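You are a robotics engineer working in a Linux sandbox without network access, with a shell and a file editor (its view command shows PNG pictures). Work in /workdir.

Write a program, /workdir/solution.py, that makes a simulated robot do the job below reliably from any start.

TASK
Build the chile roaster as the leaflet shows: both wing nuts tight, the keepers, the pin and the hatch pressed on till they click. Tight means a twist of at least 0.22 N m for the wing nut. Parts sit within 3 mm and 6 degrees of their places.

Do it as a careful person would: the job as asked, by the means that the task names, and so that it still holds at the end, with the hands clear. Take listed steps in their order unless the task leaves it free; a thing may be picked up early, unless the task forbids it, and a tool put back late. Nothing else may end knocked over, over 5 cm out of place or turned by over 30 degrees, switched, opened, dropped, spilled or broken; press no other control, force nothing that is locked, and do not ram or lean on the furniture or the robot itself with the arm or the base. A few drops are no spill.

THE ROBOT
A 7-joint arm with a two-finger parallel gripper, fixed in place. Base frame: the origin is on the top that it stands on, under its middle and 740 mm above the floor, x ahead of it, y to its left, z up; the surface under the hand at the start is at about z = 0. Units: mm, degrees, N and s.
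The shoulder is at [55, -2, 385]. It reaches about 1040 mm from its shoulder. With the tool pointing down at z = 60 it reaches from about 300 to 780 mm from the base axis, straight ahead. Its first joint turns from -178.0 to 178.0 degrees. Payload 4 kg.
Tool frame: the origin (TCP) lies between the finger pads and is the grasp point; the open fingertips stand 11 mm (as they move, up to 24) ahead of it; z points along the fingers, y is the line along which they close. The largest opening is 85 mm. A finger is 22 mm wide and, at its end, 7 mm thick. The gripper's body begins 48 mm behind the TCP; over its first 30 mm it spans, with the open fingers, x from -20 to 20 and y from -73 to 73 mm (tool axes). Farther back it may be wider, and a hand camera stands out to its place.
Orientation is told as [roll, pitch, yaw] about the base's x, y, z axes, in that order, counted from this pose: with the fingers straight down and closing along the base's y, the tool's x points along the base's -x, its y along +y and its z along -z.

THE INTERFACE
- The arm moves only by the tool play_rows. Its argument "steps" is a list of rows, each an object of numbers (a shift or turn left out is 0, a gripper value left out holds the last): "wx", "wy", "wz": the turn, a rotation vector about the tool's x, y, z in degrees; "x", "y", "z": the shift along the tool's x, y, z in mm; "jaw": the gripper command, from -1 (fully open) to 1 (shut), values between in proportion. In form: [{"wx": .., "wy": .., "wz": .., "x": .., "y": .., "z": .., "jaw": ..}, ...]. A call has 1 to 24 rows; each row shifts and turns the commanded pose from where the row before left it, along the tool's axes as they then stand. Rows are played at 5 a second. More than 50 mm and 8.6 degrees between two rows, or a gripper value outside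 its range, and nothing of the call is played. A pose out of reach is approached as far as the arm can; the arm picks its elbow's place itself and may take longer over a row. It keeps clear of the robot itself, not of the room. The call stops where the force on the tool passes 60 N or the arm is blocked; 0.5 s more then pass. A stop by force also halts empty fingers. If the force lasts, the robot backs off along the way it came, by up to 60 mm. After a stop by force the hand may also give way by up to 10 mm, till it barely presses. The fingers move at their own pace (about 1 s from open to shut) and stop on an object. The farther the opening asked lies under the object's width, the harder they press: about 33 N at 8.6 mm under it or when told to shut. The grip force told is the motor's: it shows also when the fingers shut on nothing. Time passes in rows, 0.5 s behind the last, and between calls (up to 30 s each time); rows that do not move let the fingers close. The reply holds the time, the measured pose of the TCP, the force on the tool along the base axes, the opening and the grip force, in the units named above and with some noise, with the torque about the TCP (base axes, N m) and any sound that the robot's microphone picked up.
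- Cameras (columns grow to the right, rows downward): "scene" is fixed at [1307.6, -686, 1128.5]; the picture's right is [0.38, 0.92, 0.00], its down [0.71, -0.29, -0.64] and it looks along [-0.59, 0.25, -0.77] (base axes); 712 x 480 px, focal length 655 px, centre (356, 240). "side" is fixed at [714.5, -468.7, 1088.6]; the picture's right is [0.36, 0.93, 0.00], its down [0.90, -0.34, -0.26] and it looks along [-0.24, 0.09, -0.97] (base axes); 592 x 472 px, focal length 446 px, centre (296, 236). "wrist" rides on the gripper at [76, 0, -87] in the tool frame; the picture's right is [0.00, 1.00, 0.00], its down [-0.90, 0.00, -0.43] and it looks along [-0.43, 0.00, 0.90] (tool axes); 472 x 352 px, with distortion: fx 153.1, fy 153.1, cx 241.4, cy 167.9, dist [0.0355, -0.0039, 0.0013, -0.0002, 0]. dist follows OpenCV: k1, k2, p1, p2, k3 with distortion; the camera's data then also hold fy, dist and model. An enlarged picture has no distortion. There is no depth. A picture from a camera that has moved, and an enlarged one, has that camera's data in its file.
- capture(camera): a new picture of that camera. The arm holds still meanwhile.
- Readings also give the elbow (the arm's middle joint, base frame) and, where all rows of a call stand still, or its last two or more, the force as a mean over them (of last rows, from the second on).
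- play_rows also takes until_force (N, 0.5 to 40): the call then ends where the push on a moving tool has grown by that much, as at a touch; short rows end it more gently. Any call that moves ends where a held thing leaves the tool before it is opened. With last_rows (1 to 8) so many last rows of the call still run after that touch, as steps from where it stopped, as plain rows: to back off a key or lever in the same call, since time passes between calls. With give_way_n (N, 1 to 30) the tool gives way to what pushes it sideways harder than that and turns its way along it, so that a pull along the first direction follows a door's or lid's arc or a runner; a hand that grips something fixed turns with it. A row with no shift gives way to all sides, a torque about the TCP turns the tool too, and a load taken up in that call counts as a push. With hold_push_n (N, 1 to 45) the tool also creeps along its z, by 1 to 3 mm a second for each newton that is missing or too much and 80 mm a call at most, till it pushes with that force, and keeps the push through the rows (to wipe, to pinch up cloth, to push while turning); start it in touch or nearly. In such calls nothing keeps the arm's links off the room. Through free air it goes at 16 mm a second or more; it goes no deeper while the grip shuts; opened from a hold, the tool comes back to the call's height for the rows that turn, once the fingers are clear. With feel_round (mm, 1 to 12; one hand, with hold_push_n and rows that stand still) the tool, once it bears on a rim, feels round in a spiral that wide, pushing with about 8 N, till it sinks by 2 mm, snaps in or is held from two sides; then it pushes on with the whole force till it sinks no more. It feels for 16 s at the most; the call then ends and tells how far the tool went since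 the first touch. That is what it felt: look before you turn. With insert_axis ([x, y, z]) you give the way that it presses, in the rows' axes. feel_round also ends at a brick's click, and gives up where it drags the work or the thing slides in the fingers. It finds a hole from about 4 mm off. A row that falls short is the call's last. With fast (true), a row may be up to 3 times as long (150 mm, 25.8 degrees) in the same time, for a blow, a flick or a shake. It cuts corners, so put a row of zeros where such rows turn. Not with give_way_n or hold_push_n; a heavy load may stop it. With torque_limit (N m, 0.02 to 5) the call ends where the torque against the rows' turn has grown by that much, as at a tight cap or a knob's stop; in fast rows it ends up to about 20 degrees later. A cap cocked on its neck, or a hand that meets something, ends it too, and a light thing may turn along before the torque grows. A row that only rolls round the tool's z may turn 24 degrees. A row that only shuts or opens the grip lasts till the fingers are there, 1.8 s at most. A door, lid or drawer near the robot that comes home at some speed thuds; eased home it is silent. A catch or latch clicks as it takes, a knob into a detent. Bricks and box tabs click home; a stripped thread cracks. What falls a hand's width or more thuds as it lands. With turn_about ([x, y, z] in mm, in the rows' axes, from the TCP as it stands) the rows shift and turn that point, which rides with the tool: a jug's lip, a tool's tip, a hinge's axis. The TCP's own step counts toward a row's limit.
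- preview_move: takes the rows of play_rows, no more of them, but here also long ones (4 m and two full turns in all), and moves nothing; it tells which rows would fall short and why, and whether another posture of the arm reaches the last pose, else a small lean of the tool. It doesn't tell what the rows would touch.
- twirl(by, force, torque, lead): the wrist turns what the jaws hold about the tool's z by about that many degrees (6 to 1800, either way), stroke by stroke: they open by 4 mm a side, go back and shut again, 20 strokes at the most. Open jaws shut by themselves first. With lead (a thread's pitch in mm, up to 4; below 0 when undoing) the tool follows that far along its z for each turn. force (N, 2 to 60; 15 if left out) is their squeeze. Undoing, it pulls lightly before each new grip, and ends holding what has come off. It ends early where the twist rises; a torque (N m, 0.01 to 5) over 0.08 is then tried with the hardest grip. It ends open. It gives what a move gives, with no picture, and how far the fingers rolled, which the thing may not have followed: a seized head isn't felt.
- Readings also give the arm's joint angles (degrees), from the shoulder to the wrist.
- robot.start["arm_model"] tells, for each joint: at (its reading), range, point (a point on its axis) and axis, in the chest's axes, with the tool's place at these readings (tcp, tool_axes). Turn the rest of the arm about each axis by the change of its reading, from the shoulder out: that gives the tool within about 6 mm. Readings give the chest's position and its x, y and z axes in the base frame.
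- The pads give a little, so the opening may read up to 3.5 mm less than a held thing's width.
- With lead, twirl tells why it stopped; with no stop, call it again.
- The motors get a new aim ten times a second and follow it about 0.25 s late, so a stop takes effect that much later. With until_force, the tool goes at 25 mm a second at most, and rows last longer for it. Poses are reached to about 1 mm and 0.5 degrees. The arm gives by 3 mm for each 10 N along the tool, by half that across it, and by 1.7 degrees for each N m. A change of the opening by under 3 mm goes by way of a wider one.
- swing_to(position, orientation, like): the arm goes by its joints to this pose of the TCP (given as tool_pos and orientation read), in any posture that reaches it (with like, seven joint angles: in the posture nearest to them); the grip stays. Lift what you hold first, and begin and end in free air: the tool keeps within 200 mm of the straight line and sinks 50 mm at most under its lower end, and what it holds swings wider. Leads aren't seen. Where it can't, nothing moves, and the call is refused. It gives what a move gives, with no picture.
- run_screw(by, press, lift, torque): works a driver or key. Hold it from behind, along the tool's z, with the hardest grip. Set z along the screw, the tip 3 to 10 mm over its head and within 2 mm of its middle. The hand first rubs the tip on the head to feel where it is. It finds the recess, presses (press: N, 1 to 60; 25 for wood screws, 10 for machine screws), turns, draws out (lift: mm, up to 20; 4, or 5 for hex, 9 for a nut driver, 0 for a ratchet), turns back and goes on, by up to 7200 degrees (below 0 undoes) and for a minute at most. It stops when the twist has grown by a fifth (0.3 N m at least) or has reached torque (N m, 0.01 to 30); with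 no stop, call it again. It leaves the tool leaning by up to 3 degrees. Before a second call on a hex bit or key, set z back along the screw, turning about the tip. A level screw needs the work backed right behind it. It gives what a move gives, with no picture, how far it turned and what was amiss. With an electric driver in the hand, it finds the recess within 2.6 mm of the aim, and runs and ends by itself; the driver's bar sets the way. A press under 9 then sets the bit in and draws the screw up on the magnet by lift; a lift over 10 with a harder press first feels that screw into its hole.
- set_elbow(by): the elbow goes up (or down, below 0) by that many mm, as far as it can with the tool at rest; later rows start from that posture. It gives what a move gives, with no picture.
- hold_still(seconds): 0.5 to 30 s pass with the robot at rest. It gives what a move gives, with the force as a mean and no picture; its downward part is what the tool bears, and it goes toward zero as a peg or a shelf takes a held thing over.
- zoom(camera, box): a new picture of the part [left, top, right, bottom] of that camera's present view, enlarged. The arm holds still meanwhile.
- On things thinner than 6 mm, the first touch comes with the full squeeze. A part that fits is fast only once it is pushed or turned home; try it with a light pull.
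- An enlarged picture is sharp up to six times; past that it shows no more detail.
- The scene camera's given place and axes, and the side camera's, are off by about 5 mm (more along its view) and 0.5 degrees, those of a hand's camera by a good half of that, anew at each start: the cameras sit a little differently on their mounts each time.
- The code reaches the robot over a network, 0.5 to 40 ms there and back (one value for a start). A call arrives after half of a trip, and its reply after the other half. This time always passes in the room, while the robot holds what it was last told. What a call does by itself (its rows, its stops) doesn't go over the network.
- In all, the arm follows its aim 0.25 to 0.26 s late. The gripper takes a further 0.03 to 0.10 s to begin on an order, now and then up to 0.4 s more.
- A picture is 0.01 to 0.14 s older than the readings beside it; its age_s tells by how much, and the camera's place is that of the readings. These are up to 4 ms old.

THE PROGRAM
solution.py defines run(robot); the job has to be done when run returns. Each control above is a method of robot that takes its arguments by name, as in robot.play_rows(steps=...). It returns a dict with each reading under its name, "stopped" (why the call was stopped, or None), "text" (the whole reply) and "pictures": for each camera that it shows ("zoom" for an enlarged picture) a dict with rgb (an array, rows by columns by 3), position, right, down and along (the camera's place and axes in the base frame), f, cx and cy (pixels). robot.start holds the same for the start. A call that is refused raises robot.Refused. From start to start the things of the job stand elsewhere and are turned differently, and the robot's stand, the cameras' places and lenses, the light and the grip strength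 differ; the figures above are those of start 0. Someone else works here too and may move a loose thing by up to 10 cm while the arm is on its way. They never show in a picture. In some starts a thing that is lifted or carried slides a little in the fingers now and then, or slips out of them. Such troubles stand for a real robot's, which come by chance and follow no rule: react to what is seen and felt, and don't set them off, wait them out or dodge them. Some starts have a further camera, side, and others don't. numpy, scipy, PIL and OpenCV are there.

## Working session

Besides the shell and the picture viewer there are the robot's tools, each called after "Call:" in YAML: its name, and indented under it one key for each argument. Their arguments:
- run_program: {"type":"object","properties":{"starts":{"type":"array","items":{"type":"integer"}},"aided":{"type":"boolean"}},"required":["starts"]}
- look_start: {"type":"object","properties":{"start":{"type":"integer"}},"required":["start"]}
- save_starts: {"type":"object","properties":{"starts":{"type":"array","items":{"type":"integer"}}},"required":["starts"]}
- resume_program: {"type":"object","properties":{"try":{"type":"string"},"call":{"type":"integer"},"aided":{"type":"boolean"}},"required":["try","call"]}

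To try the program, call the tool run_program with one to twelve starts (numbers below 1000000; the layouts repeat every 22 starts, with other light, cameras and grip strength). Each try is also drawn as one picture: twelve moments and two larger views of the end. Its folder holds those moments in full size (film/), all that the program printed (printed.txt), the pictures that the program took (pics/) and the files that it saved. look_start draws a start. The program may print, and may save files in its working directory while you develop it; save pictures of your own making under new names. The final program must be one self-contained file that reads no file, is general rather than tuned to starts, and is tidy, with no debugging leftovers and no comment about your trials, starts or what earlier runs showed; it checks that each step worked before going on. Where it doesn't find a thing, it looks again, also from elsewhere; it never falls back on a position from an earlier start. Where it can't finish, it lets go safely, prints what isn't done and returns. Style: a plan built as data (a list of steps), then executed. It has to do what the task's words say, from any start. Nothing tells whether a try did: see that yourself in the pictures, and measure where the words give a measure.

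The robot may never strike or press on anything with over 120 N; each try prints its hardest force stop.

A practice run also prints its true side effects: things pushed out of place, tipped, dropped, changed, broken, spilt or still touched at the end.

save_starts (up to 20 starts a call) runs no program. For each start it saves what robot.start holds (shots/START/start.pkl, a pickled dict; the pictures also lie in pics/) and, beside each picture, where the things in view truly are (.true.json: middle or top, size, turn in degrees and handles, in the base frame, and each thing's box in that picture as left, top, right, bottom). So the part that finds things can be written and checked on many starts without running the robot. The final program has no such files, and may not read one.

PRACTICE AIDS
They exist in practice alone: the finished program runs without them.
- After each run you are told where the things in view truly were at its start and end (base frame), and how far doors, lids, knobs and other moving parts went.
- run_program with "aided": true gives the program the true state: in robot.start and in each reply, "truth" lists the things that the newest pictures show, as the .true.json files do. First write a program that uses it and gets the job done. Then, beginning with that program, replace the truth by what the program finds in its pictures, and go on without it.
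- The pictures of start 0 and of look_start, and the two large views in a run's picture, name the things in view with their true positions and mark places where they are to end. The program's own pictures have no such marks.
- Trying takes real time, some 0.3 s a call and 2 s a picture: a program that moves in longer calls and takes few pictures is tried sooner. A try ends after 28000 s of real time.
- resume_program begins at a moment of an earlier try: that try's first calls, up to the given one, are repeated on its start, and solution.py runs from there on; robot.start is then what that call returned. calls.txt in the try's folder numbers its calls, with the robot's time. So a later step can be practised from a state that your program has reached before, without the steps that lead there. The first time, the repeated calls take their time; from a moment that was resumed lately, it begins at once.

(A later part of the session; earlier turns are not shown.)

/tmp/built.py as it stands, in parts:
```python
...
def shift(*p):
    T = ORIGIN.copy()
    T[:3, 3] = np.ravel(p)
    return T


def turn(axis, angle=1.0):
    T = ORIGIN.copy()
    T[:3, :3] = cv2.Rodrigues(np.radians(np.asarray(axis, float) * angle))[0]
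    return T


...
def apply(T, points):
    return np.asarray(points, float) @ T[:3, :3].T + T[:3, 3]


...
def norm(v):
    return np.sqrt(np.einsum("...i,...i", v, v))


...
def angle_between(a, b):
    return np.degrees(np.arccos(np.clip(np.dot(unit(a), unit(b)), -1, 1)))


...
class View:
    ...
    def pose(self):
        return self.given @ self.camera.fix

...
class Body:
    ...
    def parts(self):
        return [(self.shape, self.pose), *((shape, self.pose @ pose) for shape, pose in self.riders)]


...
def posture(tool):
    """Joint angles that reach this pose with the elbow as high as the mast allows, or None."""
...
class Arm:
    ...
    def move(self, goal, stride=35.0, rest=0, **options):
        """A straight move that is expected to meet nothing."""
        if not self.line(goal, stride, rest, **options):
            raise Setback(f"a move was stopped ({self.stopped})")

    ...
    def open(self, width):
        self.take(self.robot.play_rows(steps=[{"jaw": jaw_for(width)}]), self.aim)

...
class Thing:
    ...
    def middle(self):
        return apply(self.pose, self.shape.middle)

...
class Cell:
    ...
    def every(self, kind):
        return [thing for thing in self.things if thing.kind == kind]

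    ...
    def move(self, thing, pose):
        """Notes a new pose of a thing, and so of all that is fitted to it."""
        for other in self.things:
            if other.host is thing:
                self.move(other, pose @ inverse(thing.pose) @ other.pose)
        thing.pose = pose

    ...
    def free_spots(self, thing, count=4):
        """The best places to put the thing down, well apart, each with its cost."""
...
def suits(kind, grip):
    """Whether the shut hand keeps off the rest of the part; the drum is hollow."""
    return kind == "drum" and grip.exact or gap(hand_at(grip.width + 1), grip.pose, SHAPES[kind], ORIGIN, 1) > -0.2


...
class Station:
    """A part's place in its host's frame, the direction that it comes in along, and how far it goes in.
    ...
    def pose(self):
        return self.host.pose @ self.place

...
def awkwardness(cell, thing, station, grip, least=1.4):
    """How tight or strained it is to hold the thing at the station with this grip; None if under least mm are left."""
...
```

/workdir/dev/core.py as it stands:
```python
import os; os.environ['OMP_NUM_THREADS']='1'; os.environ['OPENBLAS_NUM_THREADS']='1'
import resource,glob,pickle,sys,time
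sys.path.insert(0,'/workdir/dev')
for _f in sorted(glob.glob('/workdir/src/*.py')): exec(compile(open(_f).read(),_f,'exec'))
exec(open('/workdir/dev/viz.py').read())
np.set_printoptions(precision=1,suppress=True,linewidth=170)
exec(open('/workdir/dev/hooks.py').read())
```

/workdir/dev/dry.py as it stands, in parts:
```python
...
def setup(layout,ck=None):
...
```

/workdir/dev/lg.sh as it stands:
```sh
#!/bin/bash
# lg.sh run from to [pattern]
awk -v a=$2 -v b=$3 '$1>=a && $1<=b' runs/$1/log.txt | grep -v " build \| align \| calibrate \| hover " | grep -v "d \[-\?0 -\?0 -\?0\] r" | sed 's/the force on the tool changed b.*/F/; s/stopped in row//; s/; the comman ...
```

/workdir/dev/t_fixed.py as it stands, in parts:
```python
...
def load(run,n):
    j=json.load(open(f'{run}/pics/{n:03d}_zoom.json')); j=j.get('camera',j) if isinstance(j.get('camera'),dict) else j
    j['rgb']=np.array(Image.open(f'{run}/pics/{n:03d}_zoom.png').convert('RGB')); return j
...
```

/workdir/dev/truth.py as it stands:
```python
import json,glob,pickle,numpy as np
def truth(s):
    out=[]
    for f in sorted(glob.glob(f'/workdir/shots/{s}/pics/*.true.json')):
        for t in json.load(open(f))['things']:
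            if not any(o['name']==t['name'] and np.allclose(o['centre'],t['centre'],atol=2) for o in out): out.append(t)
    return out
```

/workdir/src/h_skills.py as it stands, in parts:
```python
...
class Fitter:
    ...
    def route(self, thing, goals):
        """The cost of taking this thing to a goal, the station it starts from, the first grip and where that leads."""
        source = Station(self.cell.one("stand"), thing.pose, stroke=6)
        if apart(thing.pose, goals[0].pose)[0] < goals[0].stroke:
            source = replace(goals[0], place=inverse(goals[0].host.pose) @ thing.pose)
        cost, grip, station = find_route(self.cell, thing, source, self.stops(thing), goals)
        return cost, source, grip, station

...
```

View /tmp/m.jpg

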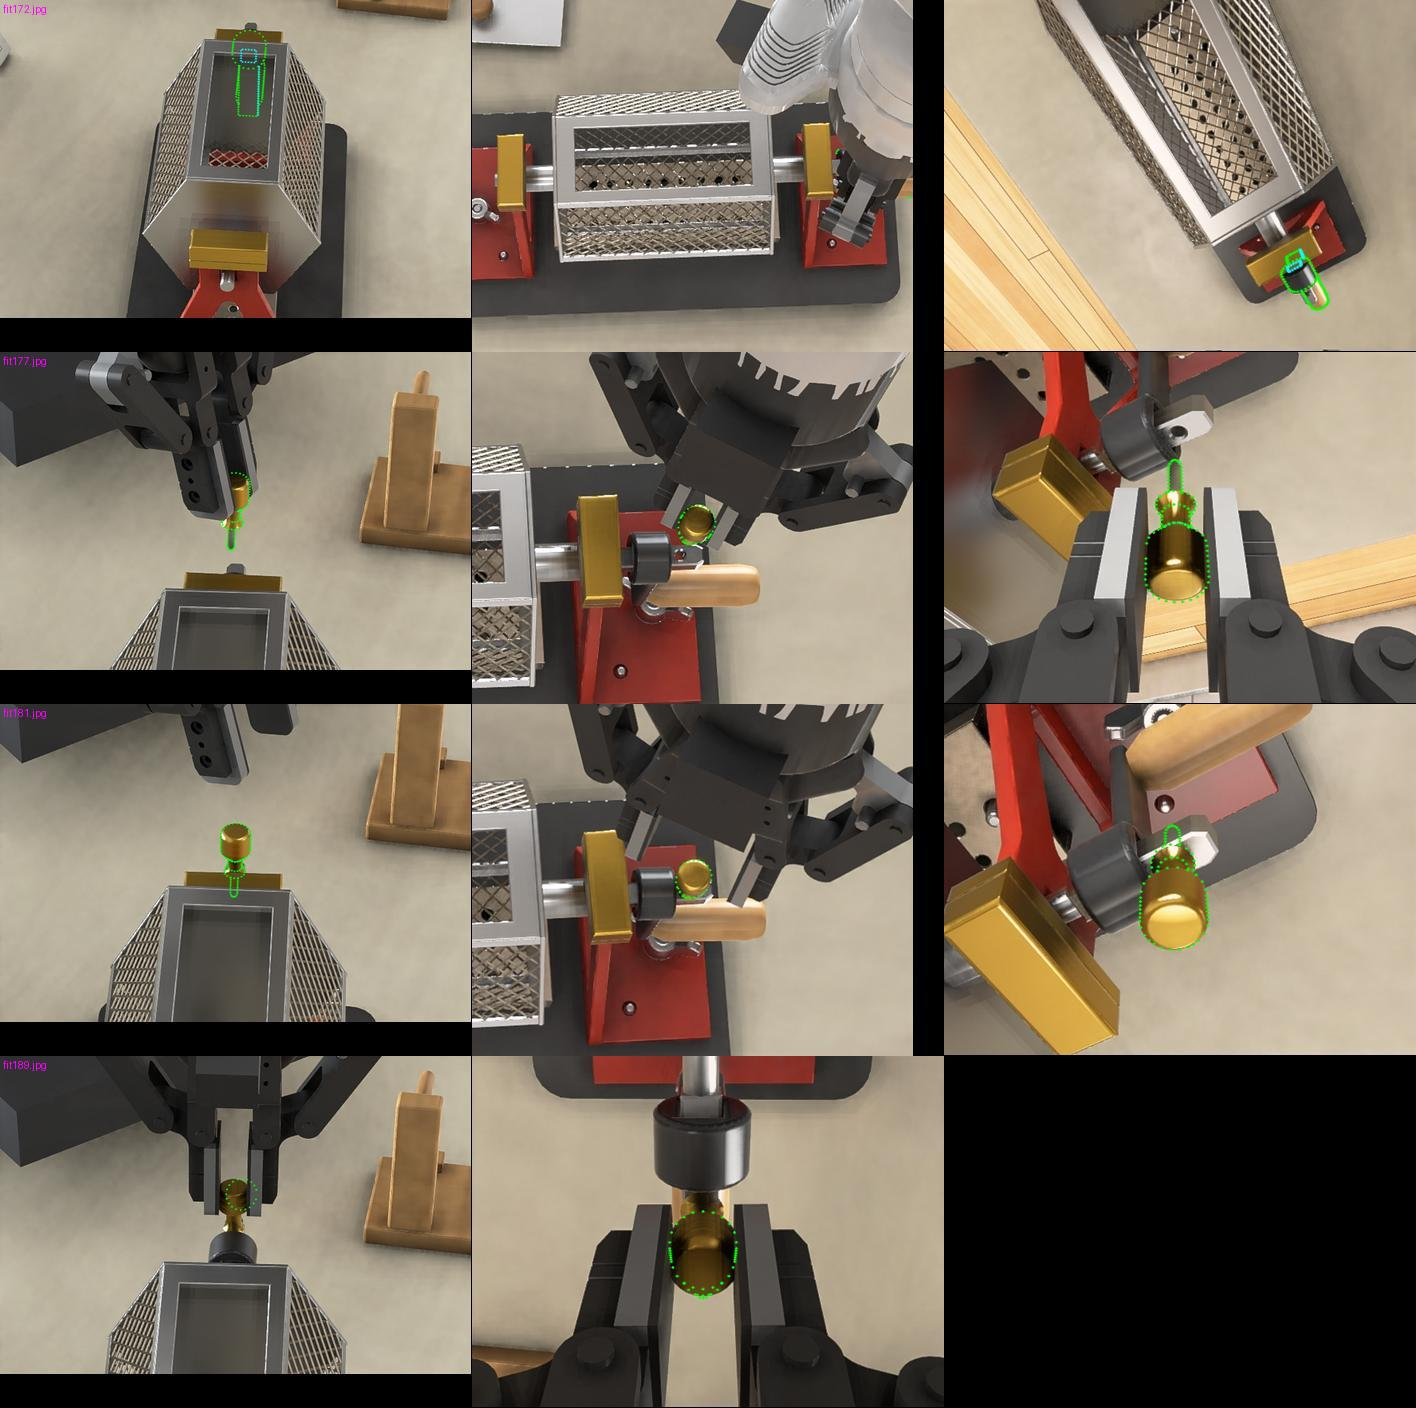

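```bash
cd /workdir; L(){ dev/lg.sh $1 $2 $3 | grep -v "fit.* d \[-\?0 -\?0 -\?0\]" | grep -v "  way" | cut -c1-150; }; grep  "CHECKPOINT" runs/044_start145/log.txt | cut -c1-80;  grep -h " true " runs/044_*/log.txt | grep -v CHECK; L 044_start145 1330 2600 | head -130
```

```text
72 CHECKPOINT left upright 71.6 cpu 67 rss 337
107 CHECKPOINT right upright 106.9 cpu 69 rss 337
140 CHECKPOINT left wing nut 140.3 cpu 71 rss 337
172 CHECKPOINT tightening the left wing nut 171.8 cpu 75 rss 337
593 CHECKPOINT right wing nut 593.4 cpu 102 rss 337
625 CHECKPOINT tightening the right wing nut 624.6 cpu 105 rss 337
1056 CHECKPOINT flame spreader 1056.5 cpu 128 rss 337
1093 CHECKPOINT flame spreader 1092.6 cpu 137 rss 337
1131 CHECKPOINT drum 1131.2 cpu 140 rss 337
1174 CHECKPOINT drum 1173.7 cpu 163 rss 337
1230 CHECKPOINT drum 1229.8 cpu 189 rss 337
1281 CHECKPOINT left keeper 1281.4 cpu 194 rss 337
1317 CHECKPOINT right keeper 1316.7 cpu 198 rss 337
1365 CHECKPOINT crank 1364.6 cpu 200 rss 337
1672 CHECKPOINT crank 1672.3 cpu 411 rss 337
1978 CHECKPOINT crank 1978.1 cpu 603 rss 337
2281 CHECKPOINT crank 2281.4 cpu 817 rss 337
1375 true [0.24 0.42 -0.3] [0.9 4.69 -0.74] 3.32 0.96 114
1480 true [0.4 0.81 -0.38] [0.19 4.74 -0.8] 0.53 0.95 133
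1614 true [3.41 0.65 -0.27] [-1.07 3.93 0.14] 1.05 0.97 60
1875 true [-0.3 -0.22 -0.12] [0.37 4.79 0.67] 11.9 0.93 149
1899 true [0.29 -0.14 -0.26] [0.55 4.71 -0.38] 0.23 0.96 202
1845 true [0.83 -0.18 -0.01] [-0.42 5.04 1] 0.92 0.83 287
1501 true [0.94 0.04 -0.14] [0.29 3.71 -0.54] -1.67 0.95 103
1332 fit179 keeper d [-0.18 -0.18 0.02] r [-0 -0.02 0.1] sup 0.94 126 
1338 gripped 44 43.8 [0.56 -0.05 0.07] [0.02 0 0.3]
1352 fit181 keeper d [0.7 -0.09 0.15] r [-0.02 1.6 0.15] sup 1 231 
1356 over (14.98 [-0.55 0.68 -0])
1358 pushed 4 (0.17 [-0.68 0.03 -0]) [1.8 -1.1 -1.1] 44 F
1359 HEARD heard: snap
1359 pushed 10 (-0.33 [0.28 0.04 0]) [1 0.5 0.7] 44 F
1365 fit183 keeper d [0.5 -0.48 0.72] r [-0.59 -0.54 0.26] sup 0.99 126 
1365 sits 0.93 0.79 (snap)
1365 CHECKPOINT crank 1364.6 cpu 200 rss 337
1366 fit185 drum d [-0.26 0.3 0.03] r [-8.02 -0.01 0] sup 0.96 955 3
1366 rescue crank 18.45 1.41 0
1408 fit186 crank d [0.09 0.1 -0.01] r [0.02 -0.04 0.42] sup 0.93 537 
1413 gripped 18.4 18.45 [-1.16 1.27 -0.51] [-0.17 0.18 0.41]
1434 pushed 2.5 (0.3 [0.6 -0.9 0]) [-0.6 -0.2 0.4] 18.4  F
1438 fit187 crank d [0.08 -0.87 0.01] r [0.03 0.01 -0.2] sup 0.97 175 
1438 rescue crank 18.42 1.49 15
1470 fit188 crank d [0.03 0.04 0.01] r [0.01 0.08 -0.05] sup 0.97 124 
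1476 gripped 18.6 18.42 [-1.05 0.12 -0.22] [-0.37 0.28 0.1]
1482 pushed 2.5 (0.13 [0.42 0.09 0]) [-0.4 1.1 1] 18.6  F
1485 fit189 crank d [-0.05 0.11 0.01] r [0 0.08 -0.3] sup 0.98 122 
1485 rescue crank 19.09 1.51 15
1518 fit190 crank d [0.45 0.31 0] r [0 -0.01 0.3] sup 0.96 184 
1523 gripped 18.9 19.09 [-1.96 0.74 -0.39] [-0.13 -0.17 0.39]
1529 pushed 2.5 (0.77 [0.39 0.99 0]) [-0.9 1.2 0.8] 18.9  F
1533 fit191 crank d [0.46 -0.22 0.01] r [-0 0.01 -0.2] sup 0.95 185 
1533 rescue crank 18.42 1.49 15
1573 fit192 crank d [-0.28 -0.63 -0] r [-0.05 -0.02 -0.49] sup 0.87 185 
1578 gripped 18.7 18.42 [1.25 0.01 -1.29] [-0.05 -0.12 0.39]
1584 pushed 2.5 (0.16 [-0.23 -0.01 0]) [0 0.8 1.3] 18.7  F
1588 fit193 crank d [0.31 0.17 -0.01] r [-0.05 -0.02 0.07] sup 0.92 185 
1588 rescue crank 18.97 1.52 15
1630 fit194 crank d [0.18 0.73 -0] r [0.01 0.01 0.31] sup 0.97 122 
1635 gripped 19.1 18.97 [1.86 0.82 -0.31] [-0.14 0.17 0.2]
1642 pushed 2.5 (0.73 [1.05 -0.19 0]) [0 0 1.8] 19.1  F
1645 fit195 crank d [0.32 -0.18 0.01] r [0.01 0.04 -0.06] sup 0.95 122 
1662 shove [-25.98 15 0] [-25.76 14.96 0.48] 0 [-1.1 0.2 -0.4] None
1663 SETBACK crank no grip leads the crank to its place
1672 spot crank 0.74 [529.85 -277.72 29.14] [0.98 0 0.21]
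1672 CHECKPOINT crank 1672.3 cpu 411 rss 337
1683 fit201 drum d [-0.16 0.03 0.05] r [-0.04 -0.01 -0.02] sup 0.96 980 
1683 rescue crank 18.82 1.51 15
1723 fit202 crank d [0.54 0.16 0.01] r [-0.07 0.02 -0.41] sup 0.92 177 
1728 gripped 19.4 18.82 [1.68 0.54 0.22] [0.13 -0.06 0.27]
1734 pushed 2.5 (-0.14 [-0.88 -0.1 0]) [0.2 1.3 0.9] 18.9  F
1738 fit203 crank d [0.9 -0.76 0] r [-0.06 0.01 0.09] sup 0.94 175 
1738 rescue crank 18.43 1.52 15
1770 fit204 crank d [-0.17 0.29 0.01] r [-0.02 0.05 0.26] sup 0.97 120 
1775 gripped 19 18.43 [-0.26 1.26 -1.61] [-0.17 -0.08 0.54]
1781 pushed 2.5 (-0.13 [0.52 -0.96 0]) [-0.5 -0.6 0.5] 19  F
1785 fit205 crank d [-0.07 0.29 0.01] r [-0.03 0.08 0.08] sup 0.96 125 
1785 rescue crank 18.45 1.52 15
1826 fit206 crank d [0.44 0.2 0] r [0.02 -0 0.86] sup 0.98 185 
1832 gripped 18.8 18.45 [-0.21 -0.19 -1.12] [-0.21 0.21 0.19]
1838 pushed 2.5 (-0.35 [1.12 0.01 0]) [-0.1 0.2 -0.4] 18.8  F
1841 fit207 crank d [0.23 0.08 -0] r [0.02 -0 0.13] sup 0.97 181 
1841 rescue crank 18.41 1.49 15
1882 fit208 crank d [-0.07 -0.85 -0] r [-0.05 -0.02 -0.71] sup 0.89 185 
1887 gripped 18.7 18.41 [0.86 -0.73 -1.05] [0.19 0.17 0.01]
1893 pushed 2.5 (0.08 [0.01 0.78 0]) [0.8 -0.2 1.1] 18.7  F
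1897 fit209 crank d [0.48 0.28 -0] r [-0.05 -0.03 -0.14] sup 0.87 181 
1897 rescue crank 18.95 1.6 15
1938 fit210 crank d [0 0.84 0.01] r [0.03 0.02 0.45] sup 0.98 179 
1943 gripped 18.5 18.95 [0.21 0.71 -0.98] [0.42 0.13 0.09]
1950 pushed 2.5 (0.05 [0.4 0.57 0]) [0.4 0.3 -0.1] 18.5  F
1953 fit211 crank d [-1.3 -0.49 0.01] r [0.03 0.02 -0.34] sup 0.96 179 
1968 shove [-25.98 15 0] [-25.7 15.42 0.58] 0 [1.3 -0.1 0.6] None
1969 SETBACK crank no grip leads the crank to its place
1978 spot crank 0.73 [527.78 -277.14 29.14] [0.98 0 0.21]
1978 CHECKPOINT crank 1978.1 cpu 603 rss 337
1989 fit217 drum d [-0.01 -0 0.04] r [0.04 -0.01 -0.02] sup 0.98 981 
1989 rescue crank 18.54 1.54 15
2028 fit218 crank d [0.16 -0.1 0.01] r [-0.03 0.05 -0.19] sup 0.97 118 
2034 gripped 18.8 18.54 [-0.36 -0.01 -0.09] [-0.39 0.22 -0.26]
2040 pushed 2.5 (-0.14 [0.51 -0.86 0]) [-0.5 0.2 -0.3] 18.8  F
2044 fit219 crank d [0.32 0.62 0.01] r [-0.02 0.03 -0.46] sup 0.97 119 
2044 rescue crank 19.04 1.6 15
2076 fit220 crank d [0.15 -0.24 0] r [-0.06 -0.01 -0.31] sup 0.93 178 
2081 gripped 19.1 19.04 [0.65 0.73 -0.88] [-0.03 -0.23 0.09]
2087 pushed 2.5 (-0.39 [-0.51 1.32 0]) [-0.2 -0.1 -0.2] 19.1  F
2091 fit221 crank d [-0.02 0.01 0] r [-0.06 0 -0.45] sup 0.93 179 
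2091 rescue crank 18.97 1.52 15
2123 fit222 crank d [-0.03 -0.34 0] r [-0.06 0.01 0.29] sup 0.92 184 
2128 gripped 18.7 18.97 [-1.18 -0.14 -0.51] [-0.35 0.41 0.13]
2135 pushed 2.5 (0.7 [0.65 -1.26 0]) [-0.1 0.6 0.6] 18.7  F
2138 fit223 crank d [0.54 -0.15 0] r [-0.05 -0.01 0.03] sup 0.92 177 
2138 rescue crank 18.97 1.52 15
2180 fit224 crank d [0.17 0.8 0] r [0.01 0.02 0.38] sup 0.95 122 
2186 gripped 18.9 18.97 [0.79 0.25 -0.95] [-0.07 0.17 0.05]
2192 pushed 2.5 (0.92 [-0.26 -0.05 0]) [-0.1 0.3 0.4] 18.9  F
2196 fit225 crank d [0.54 0.1 -0] r [0 -0 0.73] sup 0.92 122 
2196 rescue crank 18.46 1.52 15
2238 fit226 crank d [-0.55 -0.24 0.01] r [-0.03 0.07 -0.39] sup 0.96 126 
2244 gripped 18.9 18.46 [0.92 0.26 0.4] [-0.15 0.17 0.01]
2250 pushed 2.5 (0.27 [0.8 -0.41 0]) [-0.4 -0.7 0.3] 18.9  F
2254 fit227 crank d [0.28 -0.08 0.01] r [-0.03 0.05 0.22] sup 0.97 129 
2271 shove [-25.98 15 0] [-26.78 15.69 -0.12] 0 [-0.5 0.2 -0.7] None
2272 SETBACK crank no grip leads the crank to its place
2281 spot crank 0.73 [527.42 -276.43 29.14] [0.98 0 0.21]
2281 CHECKPOINT crank 2281.4 cpu 817 rss 337
2293 fit233 drum d [0 -0.01 0.04] r [0.01 -0.01 -0.01] sup 0.97 983 
2293 rescue crank 19.05 1.51 15
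2329 fit234 crank d [0.42 0.48 -0] r [0.04 0.02 0.75] sup 0.96 177 
2334 gripped 19.3 19.05 [0.72 1.64 -0.7] [-0.27 -0.21 0.24]
2340 pushed 2.5 (0.85 [-0.37 1.57 0]) [-0.8 0.5 1] 18.9  F
2344 fit235 crank d [0.17 -0.2 0] r [0.03 0.02 -0.57] sup 0.96 177 
2344 rescue crank 18.43 1.5 15
2377 fit236 crank d [-0.16 -0.49 0.01] r [-0 0.09 -0.51] sup 0.98 125 
2382 gripped 18.8 18.43 [1.53 -1.27 -0.18] [-0.55 -0.23 0.49]
2388 pushed 2.5 (0 [1.01 -2.96 0]) [0.7 -0.3 1.2] 18.8  F
2392 fit237 crank d [-0.15 0.71 0.01] r [0 0.08 -0.22] sup 0.98 124 
2392 rescue crank 18.43 1.49 15
2433 fit238 crank d [0.3 -0.85 -0] r [-0.04 -0.02 -0.34] sup 0.88 185 
2438 gripped 18.8 18.43 [0.11 -0.79 -0.43] [0.09 0.31 0.2]
2444 pushed 2.5 (0.15 [-0.13 -0.12 0]) [0 0.2 0.6] 18.8  F
2448 fit239 crank d [0.75 -1.15 -0] r [-0.05 -0.03 0.06] sup 0.89 185 
2448 rescue crank 18.96 1.52 15
2480 fit240 crank d [0.29 0.07 0] r [-0.06 0.01 -0.21] sup 0.92 184 
2485 gripped 19 18.96 [-0.3 0.91 1.16] [-0.65 0.21 0.48]
2491 pushed 2.5 (0.77 [0.88 0.76 0]) [0.3 0 0.8] 19  F
2495 fit241 crank d [0.31 -0.45 0] r [-0.06 0.01 -0.18] sup 0.92 183 
2495 rescue crank 18.42 1.49 15
```

```bash
cd /workdir; L(){ dev/lg.sh $1 $2 $3 | grep -v "fit.* d \[-\?0 -\?0 -\?0\]" | grep -v "  way" | cut -c1-150; }; L 044_start145 1131 1282; cat > dev/t_sw.py <<'E'
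import sys; sys.argv=['x']
exec(open('/workdir/dev/dry.py').read().split("if __name__")[0])
for ck in ('1364.6','1672.3'):
  r,f=setup(13,f'runs/044_start145/ck_{ck}.pkl'); c=f.cell
  drum=f.parts['drum']; crank=c.one('crank'); step=[s for s in PLAN if s.name=='crank'][0]
  print([(t.kind,t.middle.round()) for t in c.things if not t.host], drum.lean)
  for lean in (0,-8,8):
    c.move(drum,drum.pose@turn(X,lean-drum.lean))
    goal=Station(drum,step.place,step.along,step.stroke)
    ok=[(g.width,round(angle_between((goal.pose@g.pose)[:3,2],-Z))) for g in GRIPS['crank'] if g.exact and suits('crank',g) and awkwardness(c,crank,goal,g) is not None]
    print(lean,sorted(collections.Counter(ok).items()))
    try: print(f.route(crank,[goal])[0])
    except Setback as e: print(e)
E
python dev/t_sw.py
```

```text
1131 fit144 spreader d [0.61 -1.13 -0.25] r [-0.02 0.4 -0.09] sup 1 746 
1131 sits 0.88 0.4 ()
1131 CHECKPOINT drum 1131.2 cpu 140 rss 337
1131 route drum 0.95 lean 19.99 19.94 12.6 20 True
1141 fit145 drum d [0.05 -0.48 0] r [0.02 -0.04 -0.23] sup 0.95 355 
1146 gripped 12.8 12.6 [-0.85 -0.32 0.6] [0.14 -0.32 0.24]
1155 fit147 drum d [0.69 -0.15 -2.68] r [0.8 0.31 -0.11] sup 0.94 803 
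1159 over (29.04 [-0.5 0.61 -0])
1162 pushed 4 (1.34 [0.24 0.53 0]) [-0.3 0.3 -2] 12.8  F
1168 fit149 drum d [-0.84 0.47 -1.29] r [-1.12 1.88 -0.37] sup 0.66 887 18
1174 fit150 drum d [0.33 0.86 0.73] r [-6.91 6.62 -0.15] sup 0.97 1985 3
1174 sits 1 9.57 ()
1174 SETBACK drum the drum doesn't sit right
1174 CHECKPOINT drum 1173.7 cpu 163 rss 337
1174 route drum 0.39 lean 9.51 0.14 12.6 20 True
1201 fit157 drum d [-0.17 -0.12 -0.07] r [0.08 0.04 0.06] sup 0.96 937 
1206 gripped 12.6 12.6 [-0.82 -0.07 -0.27] [-0.04 0.02 0.24]
1210 fit159 drum d [-0.26 -0.02 -1.26] r [-0.82 0.58 0.03] sup 0.94 871 
1214 over (27.62 [1.2 -0.63 0])
1217 pushed 4 (0.32 [1.23 0.19 0]) [-0.9 -0.1 -2.7] 12.6  F
1222 fit161 drum d [0.73 -0 1.08] r [0.41 -0.22 0.14] sup 0.67 991 18
1230 fit162 drum d [0.84 -0.24 0.48] r [10.75 -9.48 -0.03] sup 0.93 2085 3
1230 sits 1.15 14.33 ()
1230 SETBACK drum the drum doesn't sit right
1230 CHECKPOINT drum 1229.8 cpu 189 rss 337
1230 route drum 0.37 lean 4.39 9.94 12.6 20 True
1260 fit169 drum d [0.19 -0.27 0.05] r [0.31 -0.54 0.04] sup 0.98 1052 
1266 gripped 13 12.6 [0.27 -1.03 0.17] [0.1 0.18 0.27]
1269 fit171 drum d [-0.11 0.9 -0.86] r [-0.84 -0.07 0.18] sup 0.92 851 
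1273 over (27.92 [-0.13 0.02 -0])
1276 pushed 4 (1.12 [0.03 1.47 -0]) [-0.8 -0.7 -2.9] 13  F
1281 fit173 drum d [0.56 -0.23 0.51] r [0.39 -0.19 -0.1] sup 0.97 875 
1281 sits 0.8 0.43 ()
1281 CHECKPOINT left keeper 1281.4 cpu 194 rss 337
1281 route keeper 0.77 lean 0.02 0.14 43.8 22 True
[('stand', array([ 10.,  41., 450.])), ('leaflet', array([ 365., -354.,  131.])), ('holder', array([387., 191.,  46.])), ('hatch', array([ 671., -401.,   15.])), ('pin', array([520., 105.,  19.])), ('crank', array([469., 273.,  23.]))] -0.06176892377092279
0 [((18.4, 0), 12), ((18.4, 15), 4), ((18.4, 45), 6), ((18.4, 60), 2), ((18.4, 64), 8), ((22.2, 0), 8), ((22.2, 15), 8), ((22.2, 30), 12), ((22.2, 33), 4), ((22.2, 42), 4), ((22.2, 45), 4)]
6.413592631826459
-8 [((18.4, 52), 12), ((18.4, 53), 8), ((22.2, 8), 4), ((22.2, 22), 8), ((22.2, 26), 4), ((22.2, 37), 4)]
no grip leads the crank to its place
8 [((18.4, 8), 12), ((18.4, 17), 12), ((18.4, 31), 10), ((18.4, 46), 2), ((18.4, 53), 12), ((18.4, 63), 20), ((18.4, 76), 10), ((22.2, 8), 4), ((22.2, 17), 8), ((22.2, 31), 8), ((22.2, 38), 8), ((22.2, 40), 4), ((22.2, 46), 4), ((22.2, 47), 4)]
6.011493942154918
[('stand', array([ 10.,  41., 450.])), ('leaflet', array([ 365., -354.,  131.])), ('holder', array([387., 191.,  46.])), ('hatch', array([ 671., -401.,   15.])), ('pin', array([520., 105.,  19.])), ('crank', array([ 530., -278.,   29.]))] -8.08423838962682
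0 [((18.4, 0), 12), ((18.4, 15), 4), ((18.4, 45), 4), ((18.4, 60), 2), ((18.4, 64), 8), ((18.4, 77), 4), ((22.2, 0), 8), ((22.2, 15), 8), ((22.2, 30), 12), ((22.2, 33), 4), ((22.2, 41), 4), ((22.2, 45), 4)]
5.963179864211712
-8 [((18.4, 52), 12), ((18.4, 53), 8), ((22.2, 8), 4), ((22.2, 22), 8), ((22.2, 26), 4), ((22.2, 37), 4)]
no grip leads the crank to its place
8 [((18.4, 8), 12), ((18.4, 17), 12), ((18.4, 31), 10), ((18.4, 46), 2), ((18.4, 53), 12), ((18.4, 62), 20), ((18.4, 76), 9), ((22.2, 8), 4), ((22.2, 17), 8), ((22.2, 31), 8), ((22.2, 38), 8), ((22.2, 40), 4), ((22.2, 46), 4), ((22.2, 47), 4)]
5.591971037512195
```

```bash
cd /workdir; cat > dev/t_sw.py <<'E'
import sys; sys.argv=['x']
exec(open('/workdir/dev/dry.py').read().split("if __name__")[0])
r,f=setup(13,f'runs/044_start145/ck_1364.6.pkl'); c=f.cell
drum=f.parts['drum']; crank=c.one('crank'); step=[s for s in PLAN if s.name=='crank'][0]
goal=Station(drum,step.place,step.along,step.stroke)
G=[g for g in GRIPS['crank'] if g.exact and suits('crank',g) and awkwardness(c,crank,goal,g) is not None]
c.move(drum,drum.pose@turn(X,-8))
seen=set()
for g in G:
    if awkwardness(c,crank,goal,g) is None:
        tool=goal.pose@g.pose; key=tuple(tool[:3,:3].round(1).ravel())
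        if key in seen: continue
        seen.add(key)
        back, lifted = tool @ shift(0, 0, -STAND_OFF), shift(-goal.way * (goal.stroke + 15)) @ tool
        print(g.width,[posture(p) if posture(p) is None else posture(p).round() for p in (tool,back,lifted)],[norm((apply(p,(0,0,-WRIST))-SHOULDER)[:2]).round() for p in (tool,back,lifted)],[norm((apply(p,(0,0,-WRIST))-SHOULDER)).round() for p in (tool,back,lifted)])
E
python dev/t_sw.py
```

```text
22.2 [None, None, None] [np.float64(240.0), np.float64(233.0), np.float64(240.0)] [np.float64(244.0), np.float64(233.0), np.float64(245.0)]
22.2 [None, None, None] [np.float64(248.0), np.float64(230.0), np.float64(235.0)] [np.float64(248.0), np.float64(238.0), np.float64(235.0)]
22.2 [None, array([ 13.,  20.,   0., 138.,  50.,  10.,  75.]), array([ 20.,  34.,  -0., 142., -44., -14., 161.])] [np.float64(282.0), np.float64(264.0), np.float64(256.0)] [np.float64(285.0), np.float64(283.0), np.float64(258.0)]
22.2 [array([ -1.,  35.,  -0., 127., -25.,  14., 163.]), array([ -2.,  24.,   0., 125., -14.,  26., 152.]), None] [np.float64(338.0), np.float64(332.0), np.float64(303.0)] [np.float64(342.0), np.float64(352.0), np.float64(306.0)]
22.2 [array([ 11.,  34.,   0., 137., -45., -10.,  -8.]), array([  13.,   20.,    0.,  138.,   50.,   10., -105.]), array([ 20.,  34.,  -0., 142., -44., -14., -19.])] [np.float64(282.0), np.float64(264.0), np.float64(256.0)] [np.float64(285.0), np.float64(283.0), np.float64(258.0)]
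22.2 [array([ -1.,  35.,  -0., 127., -25.,  14., -17.]), array([ -2.,  24.,   0., 125., -14.,  26., -28.]), array([  6.,  33.,  -0., 133., -36.,   9., -13.])] [np.float64(338.0), np.float64(332.0), np.float64(303.0)] [np.float64(342.0), np.float64(352.0), np.float64(306.0)]
18.4 [None, array([ 83.,  82.,  -5., 141.,  92.,  66., -89.]), array([ 81.,  84.,  -0., 136.,  95.,  64., -87.])] [np.float64(191.0), np.float64(203.0), np.float64(214.0)] [np.float64(275.0), np.float64(266.0), np.float64(292.0)]
18.4 [None, array([ 83.,  82.,  -5., 141.,  92.,  66.,  91.]), array([ 81.,  84.,  -0., 136.,  95.,  64.,  93.])] [np.float64(191.0), np.float64(203.0), np.float64(214.0)] [np.float64(275.0), np.float64(266.0), np.float64(292.0)]
```

```bash
cd /workdir; for d in runs/0[34]*; do [ -f $d/log.txt ] || continue; t=$(tail -1 $d/log.txt | cut -d' ' -f1); g=$(grep -c " gripped " $d/log.txt); echo "$(basename $d) T$t g$g: $(grep SETBACK $d/log.txt | grep -E "left the|slipped|slid too|in the fingers" | sed 's/SETBACK //; s/a move was stopped (stopped in row//; s/; the comm.*//' | cut -c1-60 | tr '\n' ';')"; done | awk '{n=split($0,a,": "); if (length(a[2])>0) print; else c++} END{print c" without"}'; ls -d runs/0[34]*/log.txt | wc -l
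```

```text
038_start100 T1138 g22: 199 right wing nut the nut has slid too far in the fingers;261 right wing nut the nut has slid too far in the fingers;653 crank the crank has slid too far in the fingers;731 crank the crank has slid too far in the fingers;
038_start89 T866 g16: 578 crank the crank has slid too far in the fingers;625 crank the crank has slid too far in the fingers;
038_start90 T943 g18: 490 linch pin  3: the held thing left the tool;549 linch pin the pin slipped out;610 linch pin  3: the held thing left the tool;671 linch pin the pin slipped out;736 linch pin  3: the held thing left the tool;798 linch pin the pin slipped out;865 linch pin the pin slipped out;941 linch pin the pin slipped out;
038_start95 T643 g15: 213 right wing nut a swing was stopped (the held thing left ;
041_start116 T1128 g5: 108 left upright a swing was stopped (the held thing left th;
041_start119 T1556 g15: 134 right upright a swing was stopped (the held thing left t;1125 flame spreader a swing was stopped (the held thing left;1281 left keeper  5: the held thing left the tool;
041_start126 T864 g6: 167 left wing nut a swing was stopped (the held thing left t;
042_start102 T1532 g5: 129 right upright a swing was stopped (the held thing left t;
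042_start111 T1515 g13: 1216 drum  5: the held thing left the tool;
042_start98 T301 g3: 184 left wing nut the nut slipped out;
043_start136 T1897 g20: 1271 drum  5: the held thing left the tool;1652 crank the crank has slid too far in the fingers;
044_start135 T1272 g17: 772 right wing nut  9: the held thing left the tool;
044_start141 T1889 g11: 1693 linch pin the pin isn't seen well in the fingers;
41 without
54
```

```bash
cd /workdir; cat > dev/t_rests.py <<'E'
import sys; A=sys.argv[1:]; sys.argv=['x']
exec(open('/workdir/dev/dry.py').read().split("if __name__")[0])
RUN='044_start137'
cks=sorted(glob.glob(f'runs/{RUN}/ck_*.pkl'),key=lambda p:float(p.split('ck_')[1][:-4]))
tags={}
for p in cks: tags.setdefault(pickle.load(open(p,'rb'))['tag'],p)
for name in ('right upright','right wing nut','flame spreader','drum','right keeper','crank','linch pin','hatch'):
    step=[s for s in PLAN if s.name==name][0]
    if A and step.kind not in A: continue
    r,f=setup(5,tags[name]); c=f.cell
    t=[t for t in c.every(step.kind) if not t.host][0]; spot=c.free_spots(t)[0][1]
    goals=[Station(f.parts[step.host],step.place@turn(Z,a),step.along,step.stroke) for a in step.twins]
    for rest in FIRM_RESTS[step.kind]+OTHER_RESTS[step.kind]:
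        out=[]; t0=time.time()
        for yaw in (10,100,190,280):
            t.pose=shift(*spot,0)@turn(Z,yaw)@rest
            try: out.append('%.0f'%f.route(t,goals)[0])
            except Setback: out.append('--')
        print(step.kind,rest[2,:3].round(2).tolist(),*out,'%.0fs'%(time.time()-t0),flush=True)
E
nproc; (python dev/t_rests.py upright nut spreader > /tmp/r1.txt &  python dev/t_rests.py drum keeper crank > /tmp/r2.txt & python dev/t_rests.py pin hatch > /tmp/r3.txt; wait); cat /tmp/r[123].txt; for r in 038_start95 041_start126; do grep -E "SETBACK|spot nut" runs/$r/log.txt | tail -8 | cut -c1-120; done
```

```text
2
upright [0.0, 0.0, 1.0] 0 0 0 0 3s
upright [1.0, 0.0, 0.0] 45 28 33 28 28s
upright [0.0, -0.97, -0.25] 6 27 27 27 10s
upright [0.0, 0.97, -0.25] 24 23 24 24 10s
upright [-0.91, 0.0, -0.42] -- -- -- -- 2s
nut [0.0, 0.0, 1.0] 1 1 1 1 3s
nut [-0.31, -0.95, -0.02] -- -- -- -- 1s
nut [0.31, -0.95, -0.02] -- -- -- -- 1s
nut [0.0, -1.0, 0.0] 23 -- -- -- 4s
nut [0.0, 0.0, -1.0] -- -- -- -- 2s
spreader [0.0, 0.0, 1.0] 1 1 1 1 5s
spreader [0.0, 0.0, -1.0] -- -- -- -- 24s
spreader [0.0, -1.0, 0.0] -- -- -- -- 14s
drum [0.0, 0.0, 1.0] 0 0 0 0 4s
drum [0.0, 0.0, -1.0] -- -- -- -- 2s
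drum [0.0, 0.87, 0.5] -- 2 2 3 3s
drum [0.0, 0.87, -0.5] -- -- -- -- 2s
drum [0.0, -0.87, 0.5] 3 -- -- 3 4s
drum [0.0, -0.87, -0.5] -- -- -- -- 2s
keeper [0.0, 0.0, 1.0] 1 1 1 1 3s
keeper [0.0, 0.0, -1.0] -- -- -- -- 38s
keeper [-1.0, 0.0, 0.0] 20 20 7 8 7s
keeper [0.0, -1.0, 0.0] -- -- -- 20 16s
crank [0.0, -1.0, 0.04] 33 -- -- -- 41s
crank [0.0, 1.0, 0.04] 32 46 46 46 24s
crank [0.98, 0.0, 0.21] 5 6 21 6 10s
crank [0.0, 0.0, 1.0] 1 1 1 1 2s
crank [1.0, 0.0, 0.0] 10 8 21 11 18s
pin [-1.0, 0.0, 0.0] 22 21 8 9 23s
pin [0.0, 0.0, -1.0] 39 39 39 39 147s
pin [0.0, 0.0, 1.0] 1 1 1 1 7s
hatch [0.0, 0.0, 1.0] 1 1 1 1 3s
hatch [0.0, -0.79, -0.61] -- -- -- -- 1s
hatch [-0.4, 0.0, -0.92] -- -- -- -- 3s
36 spot nut 0.64 [361.45 -143.18 10.98] [0 -0 1]
36 spot nut 0.62 [616.91 58.62 10.97] [-0 0 1]
213 SETBACK right wing nut a swing was stopped (the held thing left the tool; the commanded pose is now the measured one
219 spot nut 0.65 [327.38 -21.63 11] [0 -0 1]
421 SETBACK tightening the left wing nut there is no free way for the arm
760 SETBACK tightening the left wing nut there is no free way for the arm
780 SETBACK tightening the left wing nut there is no free way for the arm
803 SETBACK tightening the left wing nut there is no free way for the arm
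818 SETBACK tightening the left wing nut there is no free way for the arm
834 SETBACK tightening the left wing nut there is no free way for the arm
850 SETBACK tightening the left wing nut there is no free way for the arm
864 SETBACK tightening the left wing nut there is no free way for the arm
```

```bash
cd /workdir; wc -l src/*.py
```

```text
   239 src/a_geometry.py
   152 src/b_models.py
   182 src/c_vision.py
   142 src/d_arm.py
   221 src/e_cell.py
   232 src/f_grips.py
   220 src/f_search.py
   200 src/g_eyes.py
   166 src/g_survey.py
   431 src/h_skills.py
   215 src/i_nut.py
   136 src/j_plan.py
  2536 total
```

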